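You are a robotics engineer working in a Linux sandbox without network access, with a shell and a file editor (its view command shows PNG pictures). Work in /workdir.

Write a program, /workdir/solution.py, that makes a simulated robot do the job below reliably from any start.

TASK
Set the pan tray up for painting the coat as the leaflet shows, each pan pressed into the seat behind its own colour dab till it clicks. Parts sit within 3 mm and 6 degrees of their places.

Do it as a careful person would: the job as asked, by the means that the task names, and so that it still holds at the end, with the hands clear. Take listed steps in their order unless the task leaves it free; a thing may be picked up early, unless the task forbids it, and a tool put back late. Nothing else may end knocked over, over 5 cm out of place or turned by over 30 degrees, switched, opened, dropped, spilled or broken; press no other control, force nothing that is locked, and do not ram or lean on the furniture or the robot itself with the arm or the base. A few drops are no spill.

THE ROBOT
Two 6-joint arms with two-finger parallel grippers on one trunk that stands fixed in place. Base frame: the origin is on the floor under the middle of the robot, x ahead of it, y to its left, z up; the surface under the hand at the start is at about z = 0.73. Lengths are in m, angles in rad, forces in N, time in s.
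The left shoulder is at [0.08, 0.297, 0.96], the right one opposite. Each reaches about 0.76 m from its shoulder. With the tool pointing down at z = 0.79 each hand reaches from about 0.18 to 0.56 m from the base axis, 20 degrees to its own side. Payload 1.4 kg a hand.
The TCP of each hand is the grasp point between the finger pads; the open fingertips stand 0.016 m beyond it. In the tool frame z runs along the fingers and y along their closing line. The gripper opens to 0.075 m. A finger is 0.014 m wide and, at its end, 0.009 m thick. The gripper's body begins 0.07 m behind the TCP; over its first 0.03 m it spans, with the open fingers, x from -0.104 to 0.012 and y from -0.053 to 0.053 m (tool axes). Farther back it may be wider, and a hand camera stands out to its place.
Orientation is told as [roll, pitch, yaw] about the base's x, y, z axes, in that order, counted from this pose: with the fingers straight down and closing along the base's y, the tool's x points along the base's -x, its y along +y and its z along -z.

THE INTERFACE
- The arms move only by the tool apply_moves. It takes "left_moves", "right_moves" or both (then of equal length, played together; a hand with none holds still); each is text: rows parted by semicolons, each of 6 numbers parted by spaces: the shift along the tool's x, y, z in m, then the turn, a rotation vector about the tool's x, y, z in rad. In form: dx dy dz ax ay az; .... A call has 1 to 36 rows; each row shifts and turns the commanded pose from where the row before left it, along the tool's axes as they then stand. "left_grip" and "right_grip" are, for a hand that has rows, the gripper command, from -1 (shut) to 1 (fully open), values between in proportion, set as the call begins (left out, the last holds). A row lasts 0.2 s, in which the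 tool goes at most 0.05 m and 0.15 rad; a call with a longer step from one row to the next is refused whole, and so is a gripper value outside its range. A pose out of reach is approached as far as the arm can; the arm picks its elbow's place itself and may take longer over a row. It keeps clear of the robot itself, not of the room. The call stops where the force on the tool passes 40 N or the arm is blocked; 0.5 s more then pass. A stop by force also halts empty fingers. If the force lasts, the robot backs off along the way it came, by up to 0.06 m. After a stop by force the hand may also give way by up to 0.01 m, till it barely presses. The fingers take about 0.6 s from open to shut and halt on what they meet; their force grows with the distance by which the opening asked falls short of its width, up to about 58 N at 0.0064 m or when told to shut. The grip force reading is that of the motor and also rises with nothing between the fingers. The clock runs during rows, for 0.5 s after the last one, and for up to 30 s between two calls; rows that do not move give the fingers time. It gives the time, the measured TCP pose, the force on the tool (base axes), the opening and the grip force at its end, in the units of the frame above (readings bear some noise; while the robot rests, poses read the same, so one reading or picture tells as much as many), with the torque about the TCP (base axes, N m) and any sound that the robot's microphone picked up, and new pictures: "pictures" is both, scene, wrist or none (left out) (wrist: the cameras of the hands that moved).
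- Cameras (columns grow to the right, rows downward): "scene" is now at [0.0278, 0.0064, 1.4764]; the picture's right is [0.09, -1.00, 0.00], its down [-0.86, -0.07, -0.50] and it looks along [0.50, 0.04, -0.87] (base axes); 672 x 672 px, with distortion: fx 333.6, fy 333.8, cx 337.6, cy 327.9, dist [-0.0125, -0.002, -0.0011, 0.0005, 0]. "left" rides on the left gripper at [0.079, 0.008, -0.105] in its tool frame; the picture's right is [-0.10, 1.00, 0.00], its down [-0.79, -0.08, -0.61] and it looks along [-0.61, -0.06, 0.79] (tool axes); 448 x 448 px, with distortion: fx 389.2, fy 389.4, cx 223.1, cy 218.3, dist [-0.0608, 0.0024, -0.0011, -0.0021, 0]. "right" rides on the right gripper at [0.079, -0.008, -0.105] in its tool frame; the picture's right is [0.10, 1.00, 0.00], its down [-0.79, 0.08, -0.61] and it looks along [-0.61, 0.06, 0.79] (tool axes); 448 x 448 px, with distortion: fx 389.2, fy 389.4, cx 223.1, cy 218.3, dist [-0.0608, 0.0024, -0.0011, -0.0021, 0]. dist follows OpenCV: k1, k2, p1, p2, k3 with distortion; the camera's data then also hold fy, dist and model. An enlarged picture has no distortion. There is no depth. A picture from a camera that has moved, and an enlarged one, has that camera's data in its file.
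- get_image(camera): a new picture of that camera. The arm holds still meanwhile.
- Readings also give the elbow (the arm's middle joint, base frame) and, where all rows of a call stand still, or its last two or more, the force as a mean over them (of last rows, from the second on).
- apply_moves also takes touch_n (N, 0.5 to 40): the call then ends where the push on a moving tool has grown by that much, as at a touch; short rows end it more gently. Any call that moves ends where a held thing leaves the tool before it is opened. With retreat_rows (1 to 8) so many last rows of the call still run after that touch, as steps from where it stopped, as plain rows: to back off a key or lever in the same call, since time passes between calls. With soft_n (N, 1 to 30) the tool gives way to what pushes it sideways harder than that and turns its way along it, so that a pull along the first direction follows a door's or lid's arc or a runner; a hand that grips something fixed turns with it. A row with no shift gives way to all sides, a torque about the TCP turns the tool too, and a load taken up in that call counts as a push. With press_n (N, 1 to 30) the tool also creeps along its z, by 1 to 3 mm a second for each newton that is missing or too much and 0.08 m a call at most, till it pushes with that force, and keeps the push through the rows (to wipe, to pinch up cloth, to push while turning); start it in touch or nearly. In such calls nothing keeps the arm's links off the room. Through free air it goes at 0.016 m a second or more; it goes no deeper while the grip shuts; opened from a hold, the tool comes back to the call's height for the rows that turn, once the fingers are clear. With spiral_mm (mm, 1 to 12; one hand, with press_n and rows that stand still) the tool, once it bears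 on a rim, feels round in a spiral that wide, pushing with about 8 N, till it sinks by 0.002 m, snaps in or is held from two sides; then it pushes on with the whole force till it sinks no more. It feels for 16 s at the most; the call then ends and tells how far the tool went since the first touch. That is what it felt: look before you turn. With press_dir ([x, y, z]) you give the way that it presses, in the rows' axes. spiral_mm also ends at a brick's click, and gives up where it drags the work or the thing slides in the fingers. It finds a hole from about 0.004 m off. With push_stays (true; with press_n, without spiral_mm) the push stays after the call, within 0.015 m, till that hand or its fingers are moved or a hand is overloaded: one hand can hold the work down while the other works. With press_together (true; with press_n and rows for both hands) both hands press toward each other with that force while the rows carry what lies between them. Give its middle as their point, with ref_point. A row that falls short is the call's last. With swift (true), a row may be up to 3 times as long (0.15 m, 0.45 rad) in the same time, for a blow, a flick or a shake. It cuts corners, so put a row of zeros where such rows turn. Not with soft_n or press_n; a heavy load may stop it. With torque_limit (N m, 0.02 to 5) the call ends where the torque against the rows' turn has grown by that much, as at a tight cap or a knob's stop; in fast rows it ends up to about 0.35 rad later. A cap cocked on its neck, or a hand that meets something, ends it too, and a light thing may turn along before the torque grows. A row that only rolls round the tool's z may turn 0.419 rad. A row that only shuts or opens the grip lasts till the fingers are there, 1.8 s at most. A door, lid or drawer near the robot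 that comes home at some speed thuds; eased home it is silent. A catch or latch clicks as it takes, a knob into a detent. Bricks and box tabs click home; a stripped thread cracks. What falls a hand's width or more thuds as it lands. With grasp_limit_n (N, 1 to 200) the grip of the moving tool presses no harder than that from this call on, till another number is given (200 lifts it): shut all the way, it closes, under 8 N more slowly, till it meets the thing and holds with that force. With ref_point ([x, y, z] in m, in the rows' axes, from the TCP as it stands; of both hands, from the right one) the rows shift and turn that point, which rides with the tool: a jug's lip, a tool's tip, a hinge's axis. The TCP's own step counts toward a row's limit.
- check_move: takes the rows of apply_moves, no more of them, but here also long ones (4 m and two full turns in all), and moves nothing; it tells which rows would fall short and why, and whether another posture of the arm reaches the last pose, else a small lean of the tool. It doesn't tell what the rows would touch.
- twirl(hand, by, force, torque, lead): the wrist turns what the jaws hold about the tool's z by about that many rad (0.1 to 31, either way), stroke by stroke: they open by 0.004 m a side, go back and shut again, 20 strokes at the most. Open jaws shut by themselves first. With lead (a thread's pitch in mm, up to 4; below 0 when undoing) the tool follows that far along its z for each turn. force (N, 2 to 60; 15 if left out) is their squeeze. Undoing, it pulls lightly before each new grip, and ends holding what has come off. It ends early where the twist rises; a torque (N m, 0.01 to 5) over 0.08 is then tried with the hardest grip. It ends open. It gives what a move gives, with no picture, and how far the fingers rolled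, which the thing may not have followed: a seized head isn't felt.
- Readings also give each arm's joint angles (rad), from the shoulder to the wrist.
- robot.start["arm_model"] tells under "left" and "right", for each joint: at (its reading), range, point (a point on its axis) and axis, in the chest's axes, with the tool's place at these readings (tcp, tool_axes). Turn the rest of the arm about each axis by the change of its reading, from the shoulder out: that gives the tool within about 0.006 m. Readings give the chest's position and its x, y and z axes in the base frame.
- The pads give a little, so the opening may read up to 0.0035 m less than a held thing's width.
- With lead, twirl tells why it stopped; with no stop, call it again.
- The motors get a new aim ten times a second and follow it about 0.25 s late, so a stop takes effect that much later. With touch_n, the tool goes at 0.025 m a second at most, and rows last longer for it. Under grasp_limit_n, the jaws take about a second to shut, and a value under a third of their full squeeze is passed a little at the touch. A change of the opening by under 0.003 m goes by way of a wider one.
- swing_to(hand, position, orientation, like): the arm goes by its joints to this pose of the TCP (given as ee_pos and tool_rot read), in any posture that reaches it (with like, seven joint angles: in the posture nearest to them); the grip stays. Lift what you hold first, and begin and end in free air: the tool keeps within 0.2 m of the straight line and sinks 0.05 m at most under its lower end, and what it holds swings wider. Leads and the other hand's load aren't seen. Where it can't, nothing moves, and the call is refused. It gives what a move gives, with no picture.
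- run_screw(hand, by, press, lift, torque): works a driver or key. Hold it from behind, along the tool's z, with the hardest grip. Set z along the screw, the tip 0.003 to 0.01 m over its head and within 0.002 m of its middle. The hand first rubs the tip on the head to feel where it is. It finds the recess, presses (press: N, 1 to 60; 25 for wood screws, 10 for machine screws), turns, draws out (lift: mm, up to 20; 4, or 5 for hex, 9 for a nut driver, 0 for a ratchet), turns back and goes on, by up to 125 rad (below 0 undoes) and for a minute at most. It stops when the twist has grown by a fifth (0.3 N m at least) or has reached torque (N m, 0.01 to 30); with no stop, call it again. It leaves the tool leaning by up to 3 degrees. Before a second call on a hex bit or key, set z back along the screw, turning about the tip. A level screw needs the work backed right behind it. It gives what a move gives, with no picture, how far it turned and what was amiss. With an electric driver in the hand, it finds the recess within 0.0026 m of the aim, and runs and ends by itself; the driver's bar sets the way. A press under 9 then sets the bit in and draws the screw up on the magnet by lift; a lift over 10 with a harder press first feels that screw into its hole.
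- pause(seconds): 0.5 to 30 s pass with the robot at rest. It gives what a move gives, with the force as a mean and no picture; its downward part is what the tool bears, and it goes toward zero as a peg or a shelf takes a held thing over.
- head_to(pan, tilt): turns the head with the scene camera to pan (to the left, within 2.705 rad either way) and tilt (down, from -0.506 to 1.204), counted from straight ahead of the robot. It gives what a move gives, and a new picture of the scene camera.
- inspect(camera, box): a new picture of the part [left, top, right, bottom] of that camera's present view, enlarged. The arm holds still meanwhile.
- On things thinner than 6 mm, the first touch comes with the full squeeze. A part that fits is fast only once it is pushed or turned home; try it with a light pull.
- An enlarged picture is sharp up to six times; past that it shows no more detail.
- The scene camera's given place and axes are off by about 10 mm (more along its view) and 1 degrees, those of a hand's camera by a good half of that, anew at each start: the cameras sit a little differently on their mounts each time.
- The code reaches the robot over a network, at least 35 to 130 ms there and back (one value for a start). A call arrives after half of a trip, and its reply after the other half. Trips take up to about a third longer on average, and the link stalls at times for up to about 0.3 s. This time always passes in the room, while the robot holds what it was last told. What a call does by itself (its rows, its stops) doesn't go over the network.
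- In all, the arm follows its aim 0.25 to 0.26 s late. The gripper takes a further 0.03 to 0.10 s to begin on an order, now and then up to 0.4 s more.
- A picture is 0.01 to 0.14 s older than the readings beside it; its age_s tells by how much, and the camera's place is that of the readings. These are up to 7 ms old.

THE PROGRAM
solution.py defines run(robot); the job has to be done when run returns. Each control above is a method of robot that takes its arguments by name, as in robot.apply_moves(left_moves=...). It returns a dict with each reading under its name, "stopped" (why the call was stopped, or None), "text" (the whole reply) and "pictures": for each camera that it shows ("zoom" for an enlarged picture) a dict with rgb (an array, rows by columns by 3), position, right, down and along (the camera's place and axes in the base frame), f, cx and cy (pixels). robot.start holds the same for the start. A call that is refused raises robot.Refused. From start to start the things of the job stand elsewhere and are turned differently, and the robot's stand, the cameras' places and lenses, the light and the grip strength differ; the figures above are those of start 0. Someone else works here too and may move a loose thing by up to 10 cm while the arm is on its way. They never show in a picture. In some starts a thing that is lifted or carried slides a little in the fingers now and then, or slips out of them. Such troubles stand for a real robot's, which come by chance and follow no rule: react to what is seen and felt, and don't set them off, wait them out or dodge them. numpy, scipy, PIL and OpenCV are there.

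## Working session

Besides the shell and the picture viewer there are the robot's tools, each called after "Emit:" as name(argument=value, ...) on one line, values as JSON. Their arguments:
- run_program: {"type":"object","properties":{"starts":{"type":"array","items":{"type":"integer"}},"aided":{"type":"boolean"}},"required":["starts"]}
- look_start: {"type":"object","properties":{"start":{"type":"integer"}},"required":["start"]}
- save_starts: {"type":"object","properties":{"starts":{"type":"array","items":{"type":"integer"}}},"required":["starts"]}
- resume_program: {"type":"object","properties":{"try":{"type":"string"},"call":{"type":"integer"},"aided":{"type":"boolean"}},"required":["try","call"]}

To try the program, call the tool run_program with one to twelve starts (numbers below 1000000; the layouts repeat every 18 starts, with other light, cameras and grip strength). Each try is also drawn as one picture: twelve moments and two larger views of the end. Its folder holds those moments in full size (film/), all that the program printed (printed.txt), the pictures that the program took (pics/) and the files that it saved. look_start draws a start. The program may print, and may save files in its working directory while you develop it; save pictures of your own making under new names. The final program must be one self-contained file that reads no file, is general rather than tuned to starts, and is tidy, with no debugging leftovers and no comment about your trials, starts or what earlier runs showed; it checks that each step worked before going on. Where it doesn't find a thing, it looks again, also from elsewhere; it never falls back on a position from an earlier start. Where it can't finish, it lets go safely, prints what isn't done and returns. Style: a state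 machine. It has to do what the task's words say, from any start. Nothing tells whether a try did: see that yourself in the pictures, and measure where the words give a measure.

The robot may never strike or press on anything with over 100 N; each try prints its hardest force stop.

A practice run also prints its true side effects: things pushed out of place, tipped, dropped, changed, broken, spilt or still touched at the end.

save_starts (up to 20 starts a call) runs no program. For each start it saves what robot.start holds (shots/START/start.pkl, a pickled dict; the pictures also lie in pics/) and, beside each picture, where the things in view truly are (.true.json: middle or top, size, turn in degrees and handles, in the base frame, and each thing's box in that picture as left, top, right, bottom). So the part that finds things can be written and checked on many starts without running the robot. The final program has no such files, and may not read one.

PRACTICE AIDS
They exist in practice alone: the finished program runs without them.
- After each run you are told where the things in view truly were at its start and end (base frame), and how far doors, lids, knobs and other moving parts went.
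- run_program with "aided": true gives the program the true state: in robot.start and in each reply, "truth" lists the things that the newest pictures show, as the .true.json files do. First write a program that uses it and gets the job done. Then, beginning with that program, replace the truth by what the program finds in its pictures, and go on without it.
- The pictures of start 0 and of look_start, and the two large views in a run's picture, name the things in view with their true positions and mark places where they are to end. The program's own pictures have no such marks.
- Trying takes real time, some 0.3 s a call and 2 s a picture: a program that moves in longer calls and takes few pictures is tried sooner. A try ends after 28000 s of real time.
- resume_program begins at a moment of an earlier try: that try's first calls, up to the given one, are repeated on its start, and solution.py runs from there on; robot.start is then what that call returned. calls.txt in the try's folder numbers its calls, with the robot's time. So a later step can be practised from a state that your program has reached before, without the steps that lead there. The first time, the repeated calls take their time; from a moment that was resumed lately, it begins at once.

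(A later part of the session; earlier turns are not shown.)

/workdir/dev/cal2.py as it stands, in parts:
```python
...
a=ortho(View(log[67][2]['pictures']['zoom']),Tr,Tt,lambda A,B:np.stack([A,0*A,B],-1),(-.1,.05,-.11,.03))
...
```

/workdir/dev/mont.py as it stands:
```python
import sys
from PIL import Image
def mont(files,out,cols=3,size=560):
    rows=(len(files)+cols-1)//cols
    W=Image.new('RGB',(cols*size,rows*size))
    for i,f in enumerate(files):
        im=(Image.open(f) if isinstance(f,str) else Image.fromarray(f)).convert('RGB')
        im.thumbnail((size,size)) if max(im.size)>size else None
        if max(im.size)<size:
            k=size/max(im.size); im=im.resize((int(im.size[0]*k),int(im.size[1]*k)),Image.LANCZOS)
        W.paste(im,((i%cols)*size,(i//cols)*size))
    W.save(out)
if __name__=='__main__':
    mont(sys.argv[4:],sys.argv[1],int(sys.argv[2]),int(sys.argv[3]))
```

View /tmp/a.png

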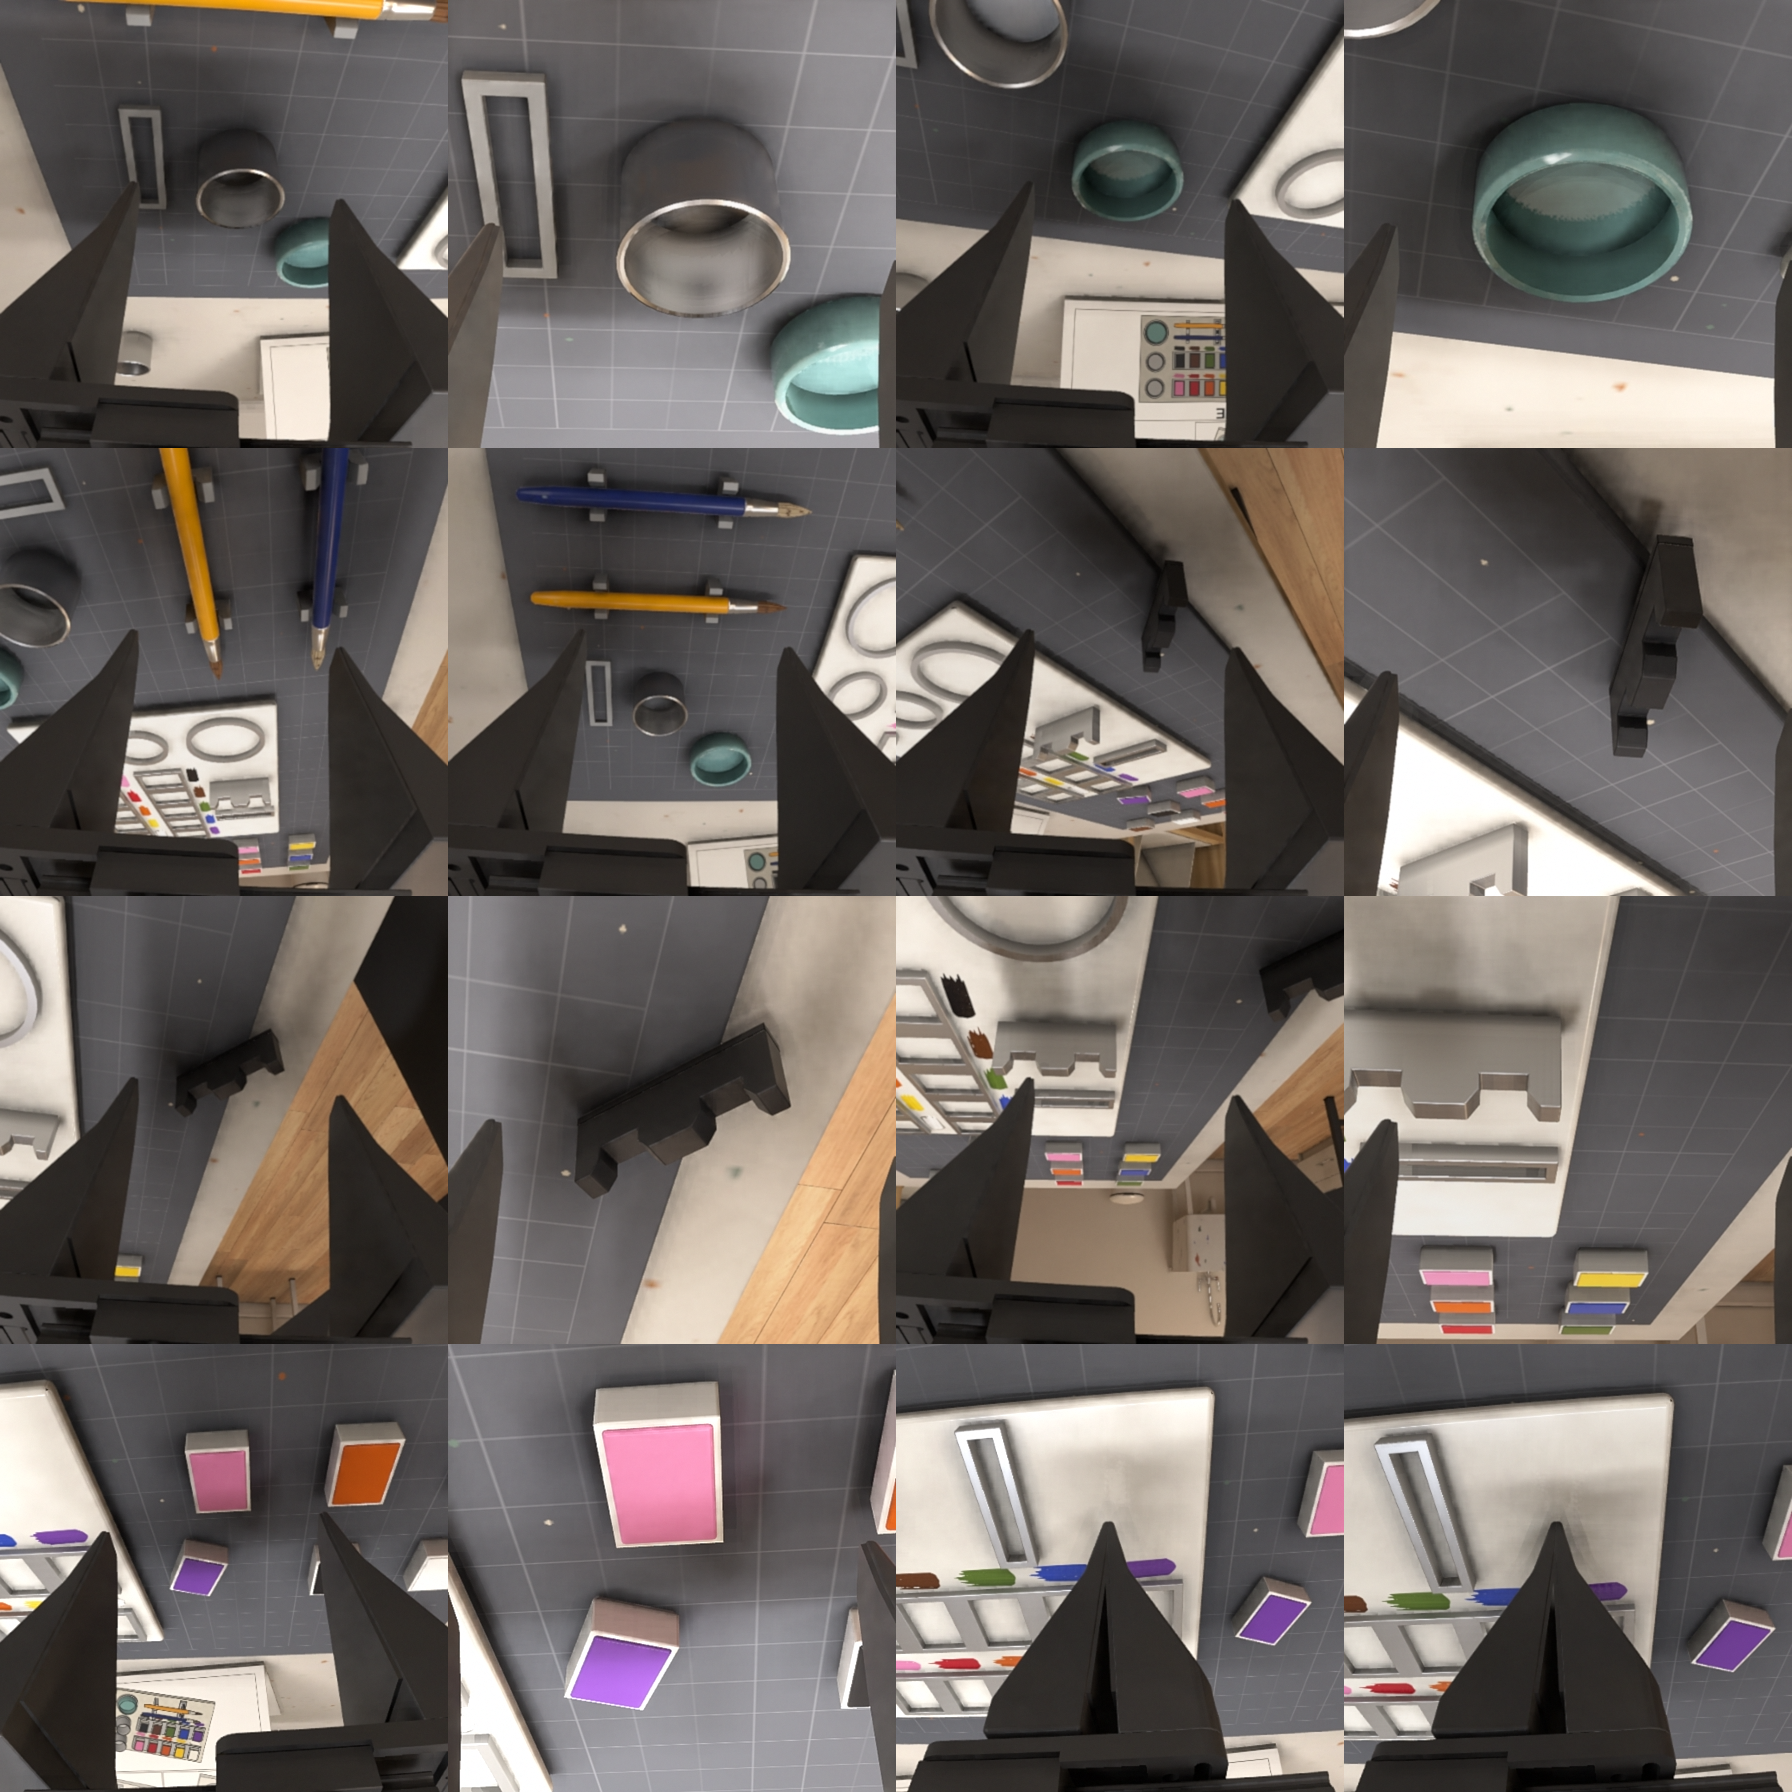

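View /tmp/b.png

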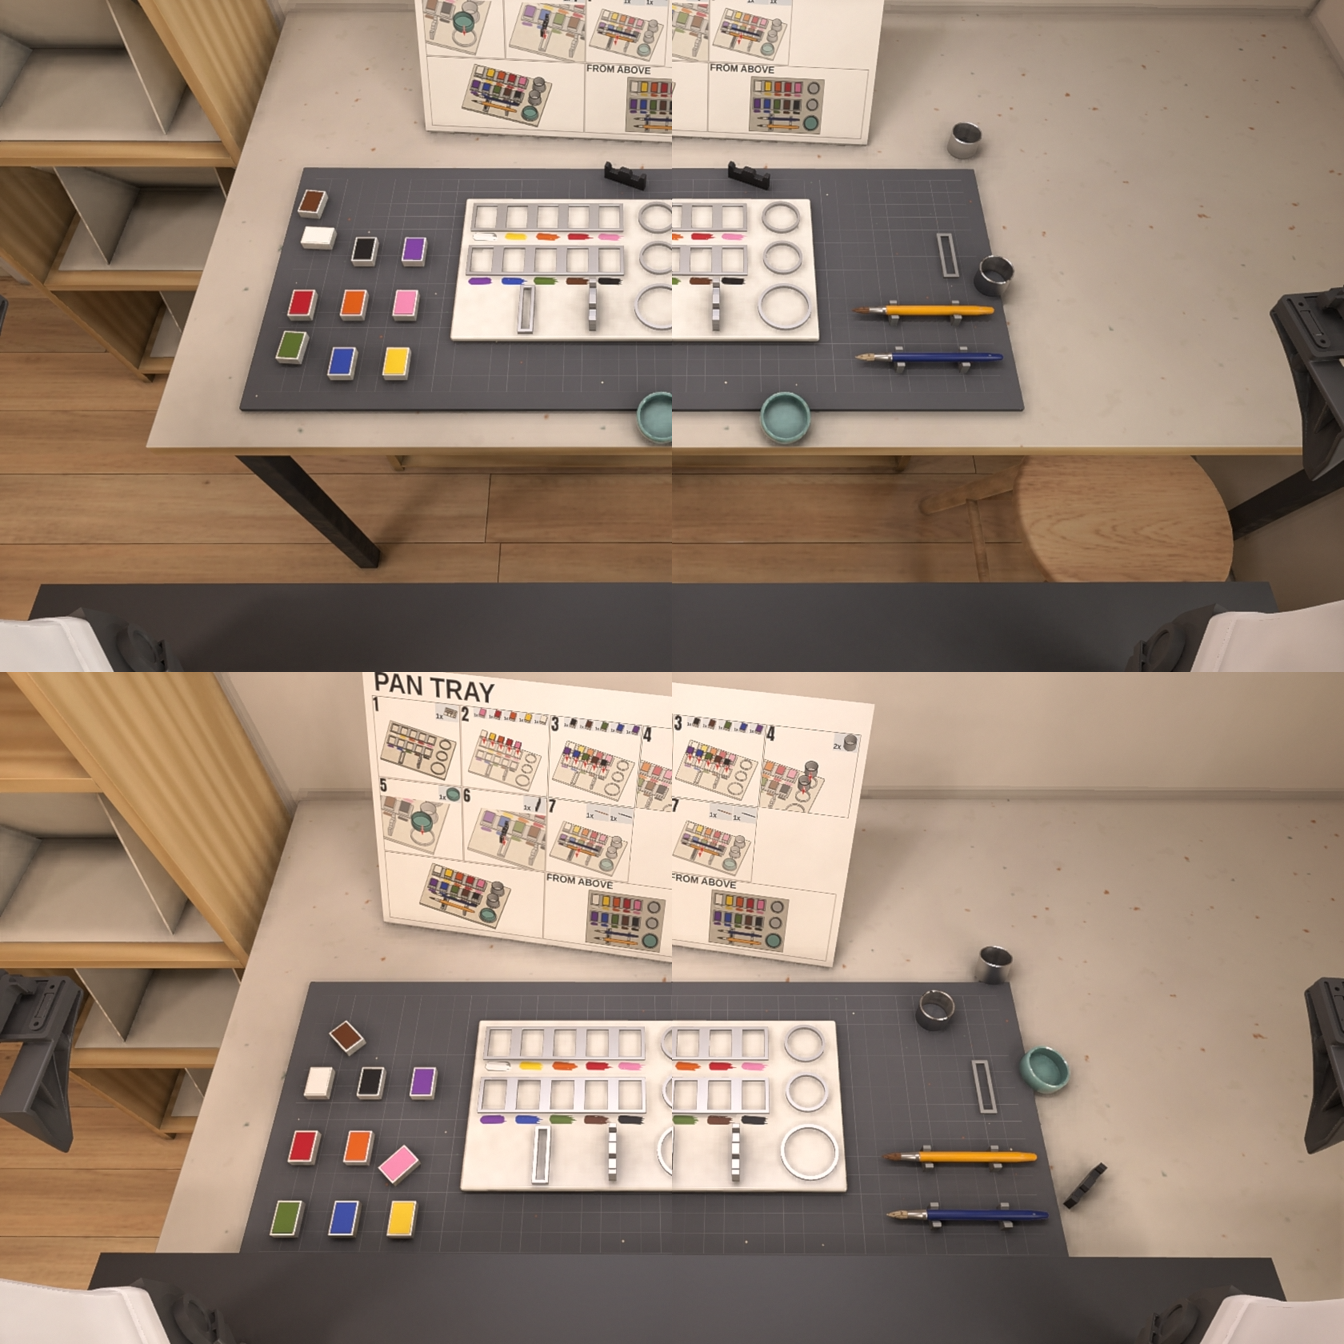

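```bash
cd /workdir/dev; cat cal1.py; python3 - <<'E'
import pickle,numpy as np
out=pickle.load(open('cal1.pkl','rb'))
for o in out: print(o[0],o[1],o[2],o[3],[type(x).__name__ for x in o[4:]], o[7:] if len(o)>7 else '')
log=pickle.load(open('../runs/006_start0/log.pkl','rb'))
for i,(n,k,r,t) in enumerate(log): print(i,n,t,list(r.get('pictures',{}).keys()), r.get('left_width'), k.get('box',''))
print(log[28][2]['text'])
print({k:(v if k!='rgb' else v.shape) for k,v in log[0][2]['pictures']['left'].items()})
E
```

```text
from vis0 import *
from mont import mont
R0=np.diag([-1.,1,-1])
par={'zf': 8.0, 'zs': 11.44, 'xb': 67.5, 'xf': 3.5, 'y0': 110.0, 'pitch': 37.0, 'hx': 17.28, 'hy': 12.44, 'ox': 21.03, 'oy': 17.08, 'r1x': 67.35, 'r2x': 7.36, 'r3x': -60.64, 'ry': -96.1, 'ry3': -96.09, 'ri': 19.43, 'ro': 22.98, 'Ri': 26.43, 'Ro': 29.97, 'zr': 12.72, 'sx': -64.76, 'sy': 54.21, 'shx': 27.54, 'shy': 4.7, 'sox': 30.56, 'soy': 8.03, 'zsl': 13.57}
E,G=tray(par);Tw=T_(p=[0.45,0.03,0.738])
np.set_printoptions(suppress=True,linewidth=200)
def tips(rgb):
    g=cv2.GaussianBlur(rgb.astype(np.float32),(0,0),.6).mean(2)
if __name__=='__main__':
  out=[]
  for run in ('003','006'):
    log=pickle.load(open(f'../runs/{run}_start0/log.pkl','rb'))
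    for i,(n,k,r,t) in enumerate(log):
        for h in ('left','right'):
            if h in r.get('pictures',{}) and i:
                v=View(r['pictures'][h])
                try: T=coarse(v,E,inv(v.T)@Tw);T,a,b=fit(v,E,T)
                except Exception as e: continue
                if a<120: continue
                Tt=T_(Rot.from_euler('xyz',r[h+'_tool_rot']).as_matrix()@R0,r[h+'_ee_pos'])
                M=inv(Tt)@v.T
                Tc=Tw@inv(T);Ttrue=Tc@inv(M)
                out.append((run,i,t,h,Tc,Tt,M,r[h+'_joint angles']))
                print(run,i,t,h,int(a),b,'tcp',np.round(Ttrue[:3,3],4),'d',np.round((Ttrue[:3,3]-Tt[:3,3])*1000,1),np.round(Rot.from_matrix(Ttrue[:3,:3]@Tt[:3,:3].T).as_rotvec(degrees=True),2),np.round(M[:3,3],4))
  pickle.dump(out,open('cal1.pkl','wb'))
  ims=[]
  for s in (0,1,2,3):
    d=pickle.load(open(f'../shots/{s}/start.pkl','rb'))
    for h in ('left','right'): ims.append(cv2.resize(d['pictures'][h]['rgb'][130:250,80:380],None,fx=2.5,fy=2.5))
  cv2.imwrite('/tmp/a.png',np.vstack([np.hstack(ims[i:i+2]) for i in range(0,8,2)])[...,::-1])
003 9 a left ['ndarray', 'ndarray', 'ndarray', 'list'] ([0.527, 0.86, 0.0, 1.073, 1.204, 1.56, 0.524],)
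003 13 a2 left ['ndarray', 'ndarray', 'ndarray', 'list'] ([0.538, 0.866, 0.0, 1.068, 1.21, 1.58, 0.539],)
003 51 view left ['ndarray', 'ndarray', 'ndarray', 'list'] ([0.557, 0.819, 0.0, 1.299, 1.028, 1.58, 0.559],)
003 53 view left ['ndarray', 'ndarray', 'ndarray', 'list'] ([0.517, 0.716, 0.0, 1.44, 0.764, 1.689, 0.506],)
003 55 view left ['ndarray', 'ndarray', 'ndarray', 'list'] ([0.606, 0.7, 0.0, 1.499, 0.487, 1.864, 0.534],)
003 57 view left ['ndarray', 'ndarray', 'ndarray', 'list'] ([0.653, 1.089, 0.0, 0.648, 1.403, 1.583, -0.391],)
003 59 view left ['ndarray', 'ndarray', 'ndarray', 'list'] ([0.389, 0.709, 0.0, 1.363, 1.084, 1.567, 1.429],)
003 61 view left ['ndarray', 'ndarray', 'ndarray', 'list'] ([0.442, 0.969, 0.0, 0.831, 1.529, 1.433, 0.768],)
003 63 showhand left ['ndarray', 'ndarray', 'ndarray', 'list'] ([0.792, 0.576, 0.0, 1.328, 1.246, 1.562, -0.775],)
003 64 look right ['ndarray', 'ndarray', 'ndarray', 'list'] ([0.182, 0.145, 0.0, 2.119, 0.726, 0.887, -1.325],)
003 66 showhand left ['ndarray', 'ndarray', 'ndarray', 'list'] ([0.649, 0.588, 0.0, 1.302, 1.253, 1.573, 0.632],)
006 15 brush right ['ndarray', 'ndarray', 'ndarray', 'list'] ([0.295, 0.374, 0.0, 2.039, 0.654, 1.421, -1.096],)
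006 17 rest right ['ndarray', 'ndarray', 'ndarray', 'list'] ([0.827, 0.3, 0.0, 2.26, 0.232, 1.557, -0.035],)
006 21 fixedrest right ['ndarray', 'ndarray', 'ndarray', 'list'] ([0.691, 0.525, 0.0, 1.888, 0.382, 1.175, -0.822],)
006 27 over left ['ndarray', 'ndarray', 'ndarray', 'list'] ([0.428, 0.747, 0.0, 1.6, 0.805, 1.569, 0.422],)
006 28 touch left ['ndarray', 'ndarray', 'ndarray', 'list'] ([0.428, 0.789, 0.0, 1.613, 0.744, 1.573, 0.421],)
006 29 still left ['ndarray', 'ndarray', 'ndarray', 'list'] ([0.426, 0.789, 0.0, 1.614, 0.742, 1.571, 0.421],)
006 31 over left ['ndarray', 'ndarray', 'ndarray', 'list'] ([0.494, 0.492, 0.0, 2.023, 0.314, 1.728, 0.466],)
006 32 touch left ['ndarray', 'ndarray', 'ndarray', 'list'] ([0.496, 0.552, 0.0, 2.047, 0.225, 1.726, 0.468],)
006 33 still left ['ndarray', 'ndarray', 'ndarray', 'list'] ([0.496, 0.552, 0.0, 2.047, 0.225, 1.726, 0.468],)
006 35 over left ['ndarray', 'ndarray', 'ndarray', 'list'] ([0.567, 0.379, 0.0, 2.311, -0.08, 1.881, 0.482],)
006 36 touch left ['ndarray', 'ndarray', 'ndarray', 'list'] ([0.571, 0.459, 0.0, 2.332, -0.192, 1.887, 0.482],)
006 37 still left ['ndarray', 'ndarray', 'ndarray', 'list'] ([0.571, 0.457, 0.0, 2.334, -0.194, 1.885, 0.482],)
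006 41 touch left ['ndarray', 'ndarray', 'ndarray', 'list'] ([0.817, 1.082, 0.0, 0.935, 1.009, 1.693, 0.808],)
006 43 pull left ['ndarray', 'ndarray', 'ndarray', 'list'] ([0.892, 0.932, 0.0, 1.234, 0.878, 1.693, 0.883],)
0 start  ['scene', 'right', 'left'] 0.0751 
1 apply_moves park [] 0.0751 
2 check_move  [] None 
3 check_move  [] None 
4 check_move  [] None 
5 check_move  [] None 
6 check_move  [] None 
7 check_move  [] None 
8 check_move  [] None 
9 check_move  [] None 
10 check_move  [] None 
11 apply_moves dipper ['right'] 0.0751 
12 inspect zoom ['zoom'] None [112, 70, 336, 294]
13 apply_moves dish ['right'] 0.0751 
14 inspect zoom ['zoom'] None [112, 70, 336, 294]
15 apply_moves brush ['right'] 0.0751 
16 apply_moves brush ['right'] 0.0751 
17 apply_moves rest ['right'] 0.0751 
18 inspect zoom ['zoom'] None [112, 70, 336, 294]
19 apply_moves rest ['right'] 0.0751 
20 inspect zoom ['zoom'] None [112, 70, 336, 294]
21 apply_moves fixedrest ['right'] 0.0751 
22 inspect zoom ['zoom'] None [112, 70, 336, 294]
23 apply_moves park [] 0.0751 
24 apply_moves pan ['left'] 0.0751 
25 inspect zoom ['zoom'] None [112, 70, 336, 294]
26 apply_moves over [] 0.0 
27 apply_moves over ['left'] 0.0 
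28 apply_moves touch ['left'] 0.0 
29 apply_moves still ['left'] 0.0 
30 apply_moves up [] 0.0 
31 apply_moves over ['left'] 0.0 
32 apply_moves touch ['left'] 0.0 
33 apply_moves still ['left'] 0.0 
34 apply_moves up [] 0.0 
35 apply_moves over ['left'] 0.0 
36 apply_moves touch ['left'] 0.0 
37 apply_moves still ['left'] 0.0 
38 apply_moves up [] 0.0 
39 apply_moves over [] 0.0 
40 apply_moves over [] 0.0 
41 apply_moves touch ['scene', 'left'] 0.0 
42 apply_moves up [] 0.0 
43 apply_moves pull ['scene', 'left'] 0.0 
44 apply_moves up [] 0.0 
45 apply_moves park ['scene'] 0.0 
time_s: 31.2
left_ee_pos: [0.3949, 0.128, 0.7655]
left_tool_rot: [0.002, 0.002, -0.007]
left_contact_force: [0.4, 0.4, 0.9]
left_ft_torque: [0.01, 0.03, -0.03]
left_width: 0.0
left_finger_force: 44.7
left_joint angles: [0.428, 0.789, 0.0, 1.613, 0.744, 1.573, 0.421]
left_elbow: [0.2506, 0.2162, 1.1463]
right_ee_pos: [0.2534, -0.3983, 0.9206]
right_tool_rot: [0.002, -0.003, 0.002]
right_contact_force: [-0.4, -0.3, -0.8]
right_ft_torque: [0.04, 0.0, 0.02]
right_width: 0.075
right_finger_force: 0.1
right_joint angles: [-0.393, -0.03, 0.0, 2.093, 1.077, 1.567, -0.396]
right_elbow: [0.0696, -0.3052, 1.2245]
left joints allow a turn about the tool's z of: [2.618, -1.571]
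chest position: [0.0001, -0.0, 0.9599]
chest axes: [[1.0, 0.0, 0.0], [0.0, 1.0, 0.0], [0.0, 0.0, 1.0]]
head pan, tilt: [0.086, 1.049]
stopped in row 9 (left hand): the force on the tool changed by as much as was asked; the commanded pose now lies on the row's line, as far along as the tool got
{'position': array([0.2256, 0.2578, 1.061 ]), 'right': array([ 0.0953,  0.9954, -0.0088]), 'down': array([ 0.7893, -0.0701,  0.61  ]), 'along': array([ 0.6066, -0.0651, -0.7924]), 'f': 389.2, 'cx': 223.1, 'cy': 218.3, 'fy': 389.4, 'dist': array([-0.0608,  0.0024, -0.0011, -0.0021,  0.    ]), 'model': 'radial', 'age_s': 0.033, 'rgb': (448, 448, 3)}
```

```bash
mkdir -p /workdir/src; cd /workdir/dev; python3 - <<'E'
import pickle,numpy as np,cv2
from mont import mont
l3=pickle.load(open('../runs/003_start0/log.pkl','rb'));l6=pickle.load(open('../runs/006_start0/log.pkl','rb'))
for i,(n,k,r,t) in enumerate(l3):
    if 'left' in r.get('pictures',{}): print(i,t,r['left_width'])
def g(im): return np.uint8(255*(im/255.)**.5)
ims=[g(l3[51][2]['pictures']['left']['rgb']),g(l3[55][2]['pictures']['left']['rgb']),g(l6[27][2]['pictures']['left']['rgb']),g(l6[21][2]['pictures']['right']['rgb'])]
mont(ims,'/tmp/a.png',2,800)
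E
python3 cal2.py >/dev/null; cp /tmp/a.png /tmp/b.png; python3 - <<'E'
import sys; sys.path.insert(0,'/workdir/dev')
import pickle,numpy as np,cv2
from mont import mont
l3=pickle.load(open('/workdir/runs/003_start0/log.pkl','rb'));l6=pickle.load(open('/workdir/runs/006_start0/log.pkl','rb'))
def g(im): return np.uint8(255*(im/255.)**.5)
ims=[g(l3[51][2]['pictures']['left']['rgb']),g(l3[55][2]['pictures']['left']['rgb']),g(l6[27][2]['pictures']['left']['rgb']),g(l6[21][2]['pictures']['right']['rgb'])]
mont(ims,'/tmp/a.png',2,700)
E
```

```text
0  0.0751
9 a 0.0751
13 a2 0.0751
51 view 0.0751
53 view 0.0751
55 view 0.0751
57 view 0.0751
59 view 0.0751
61 view 0.0751
63 showhand 0.0751
66 showhand 0.0002
```

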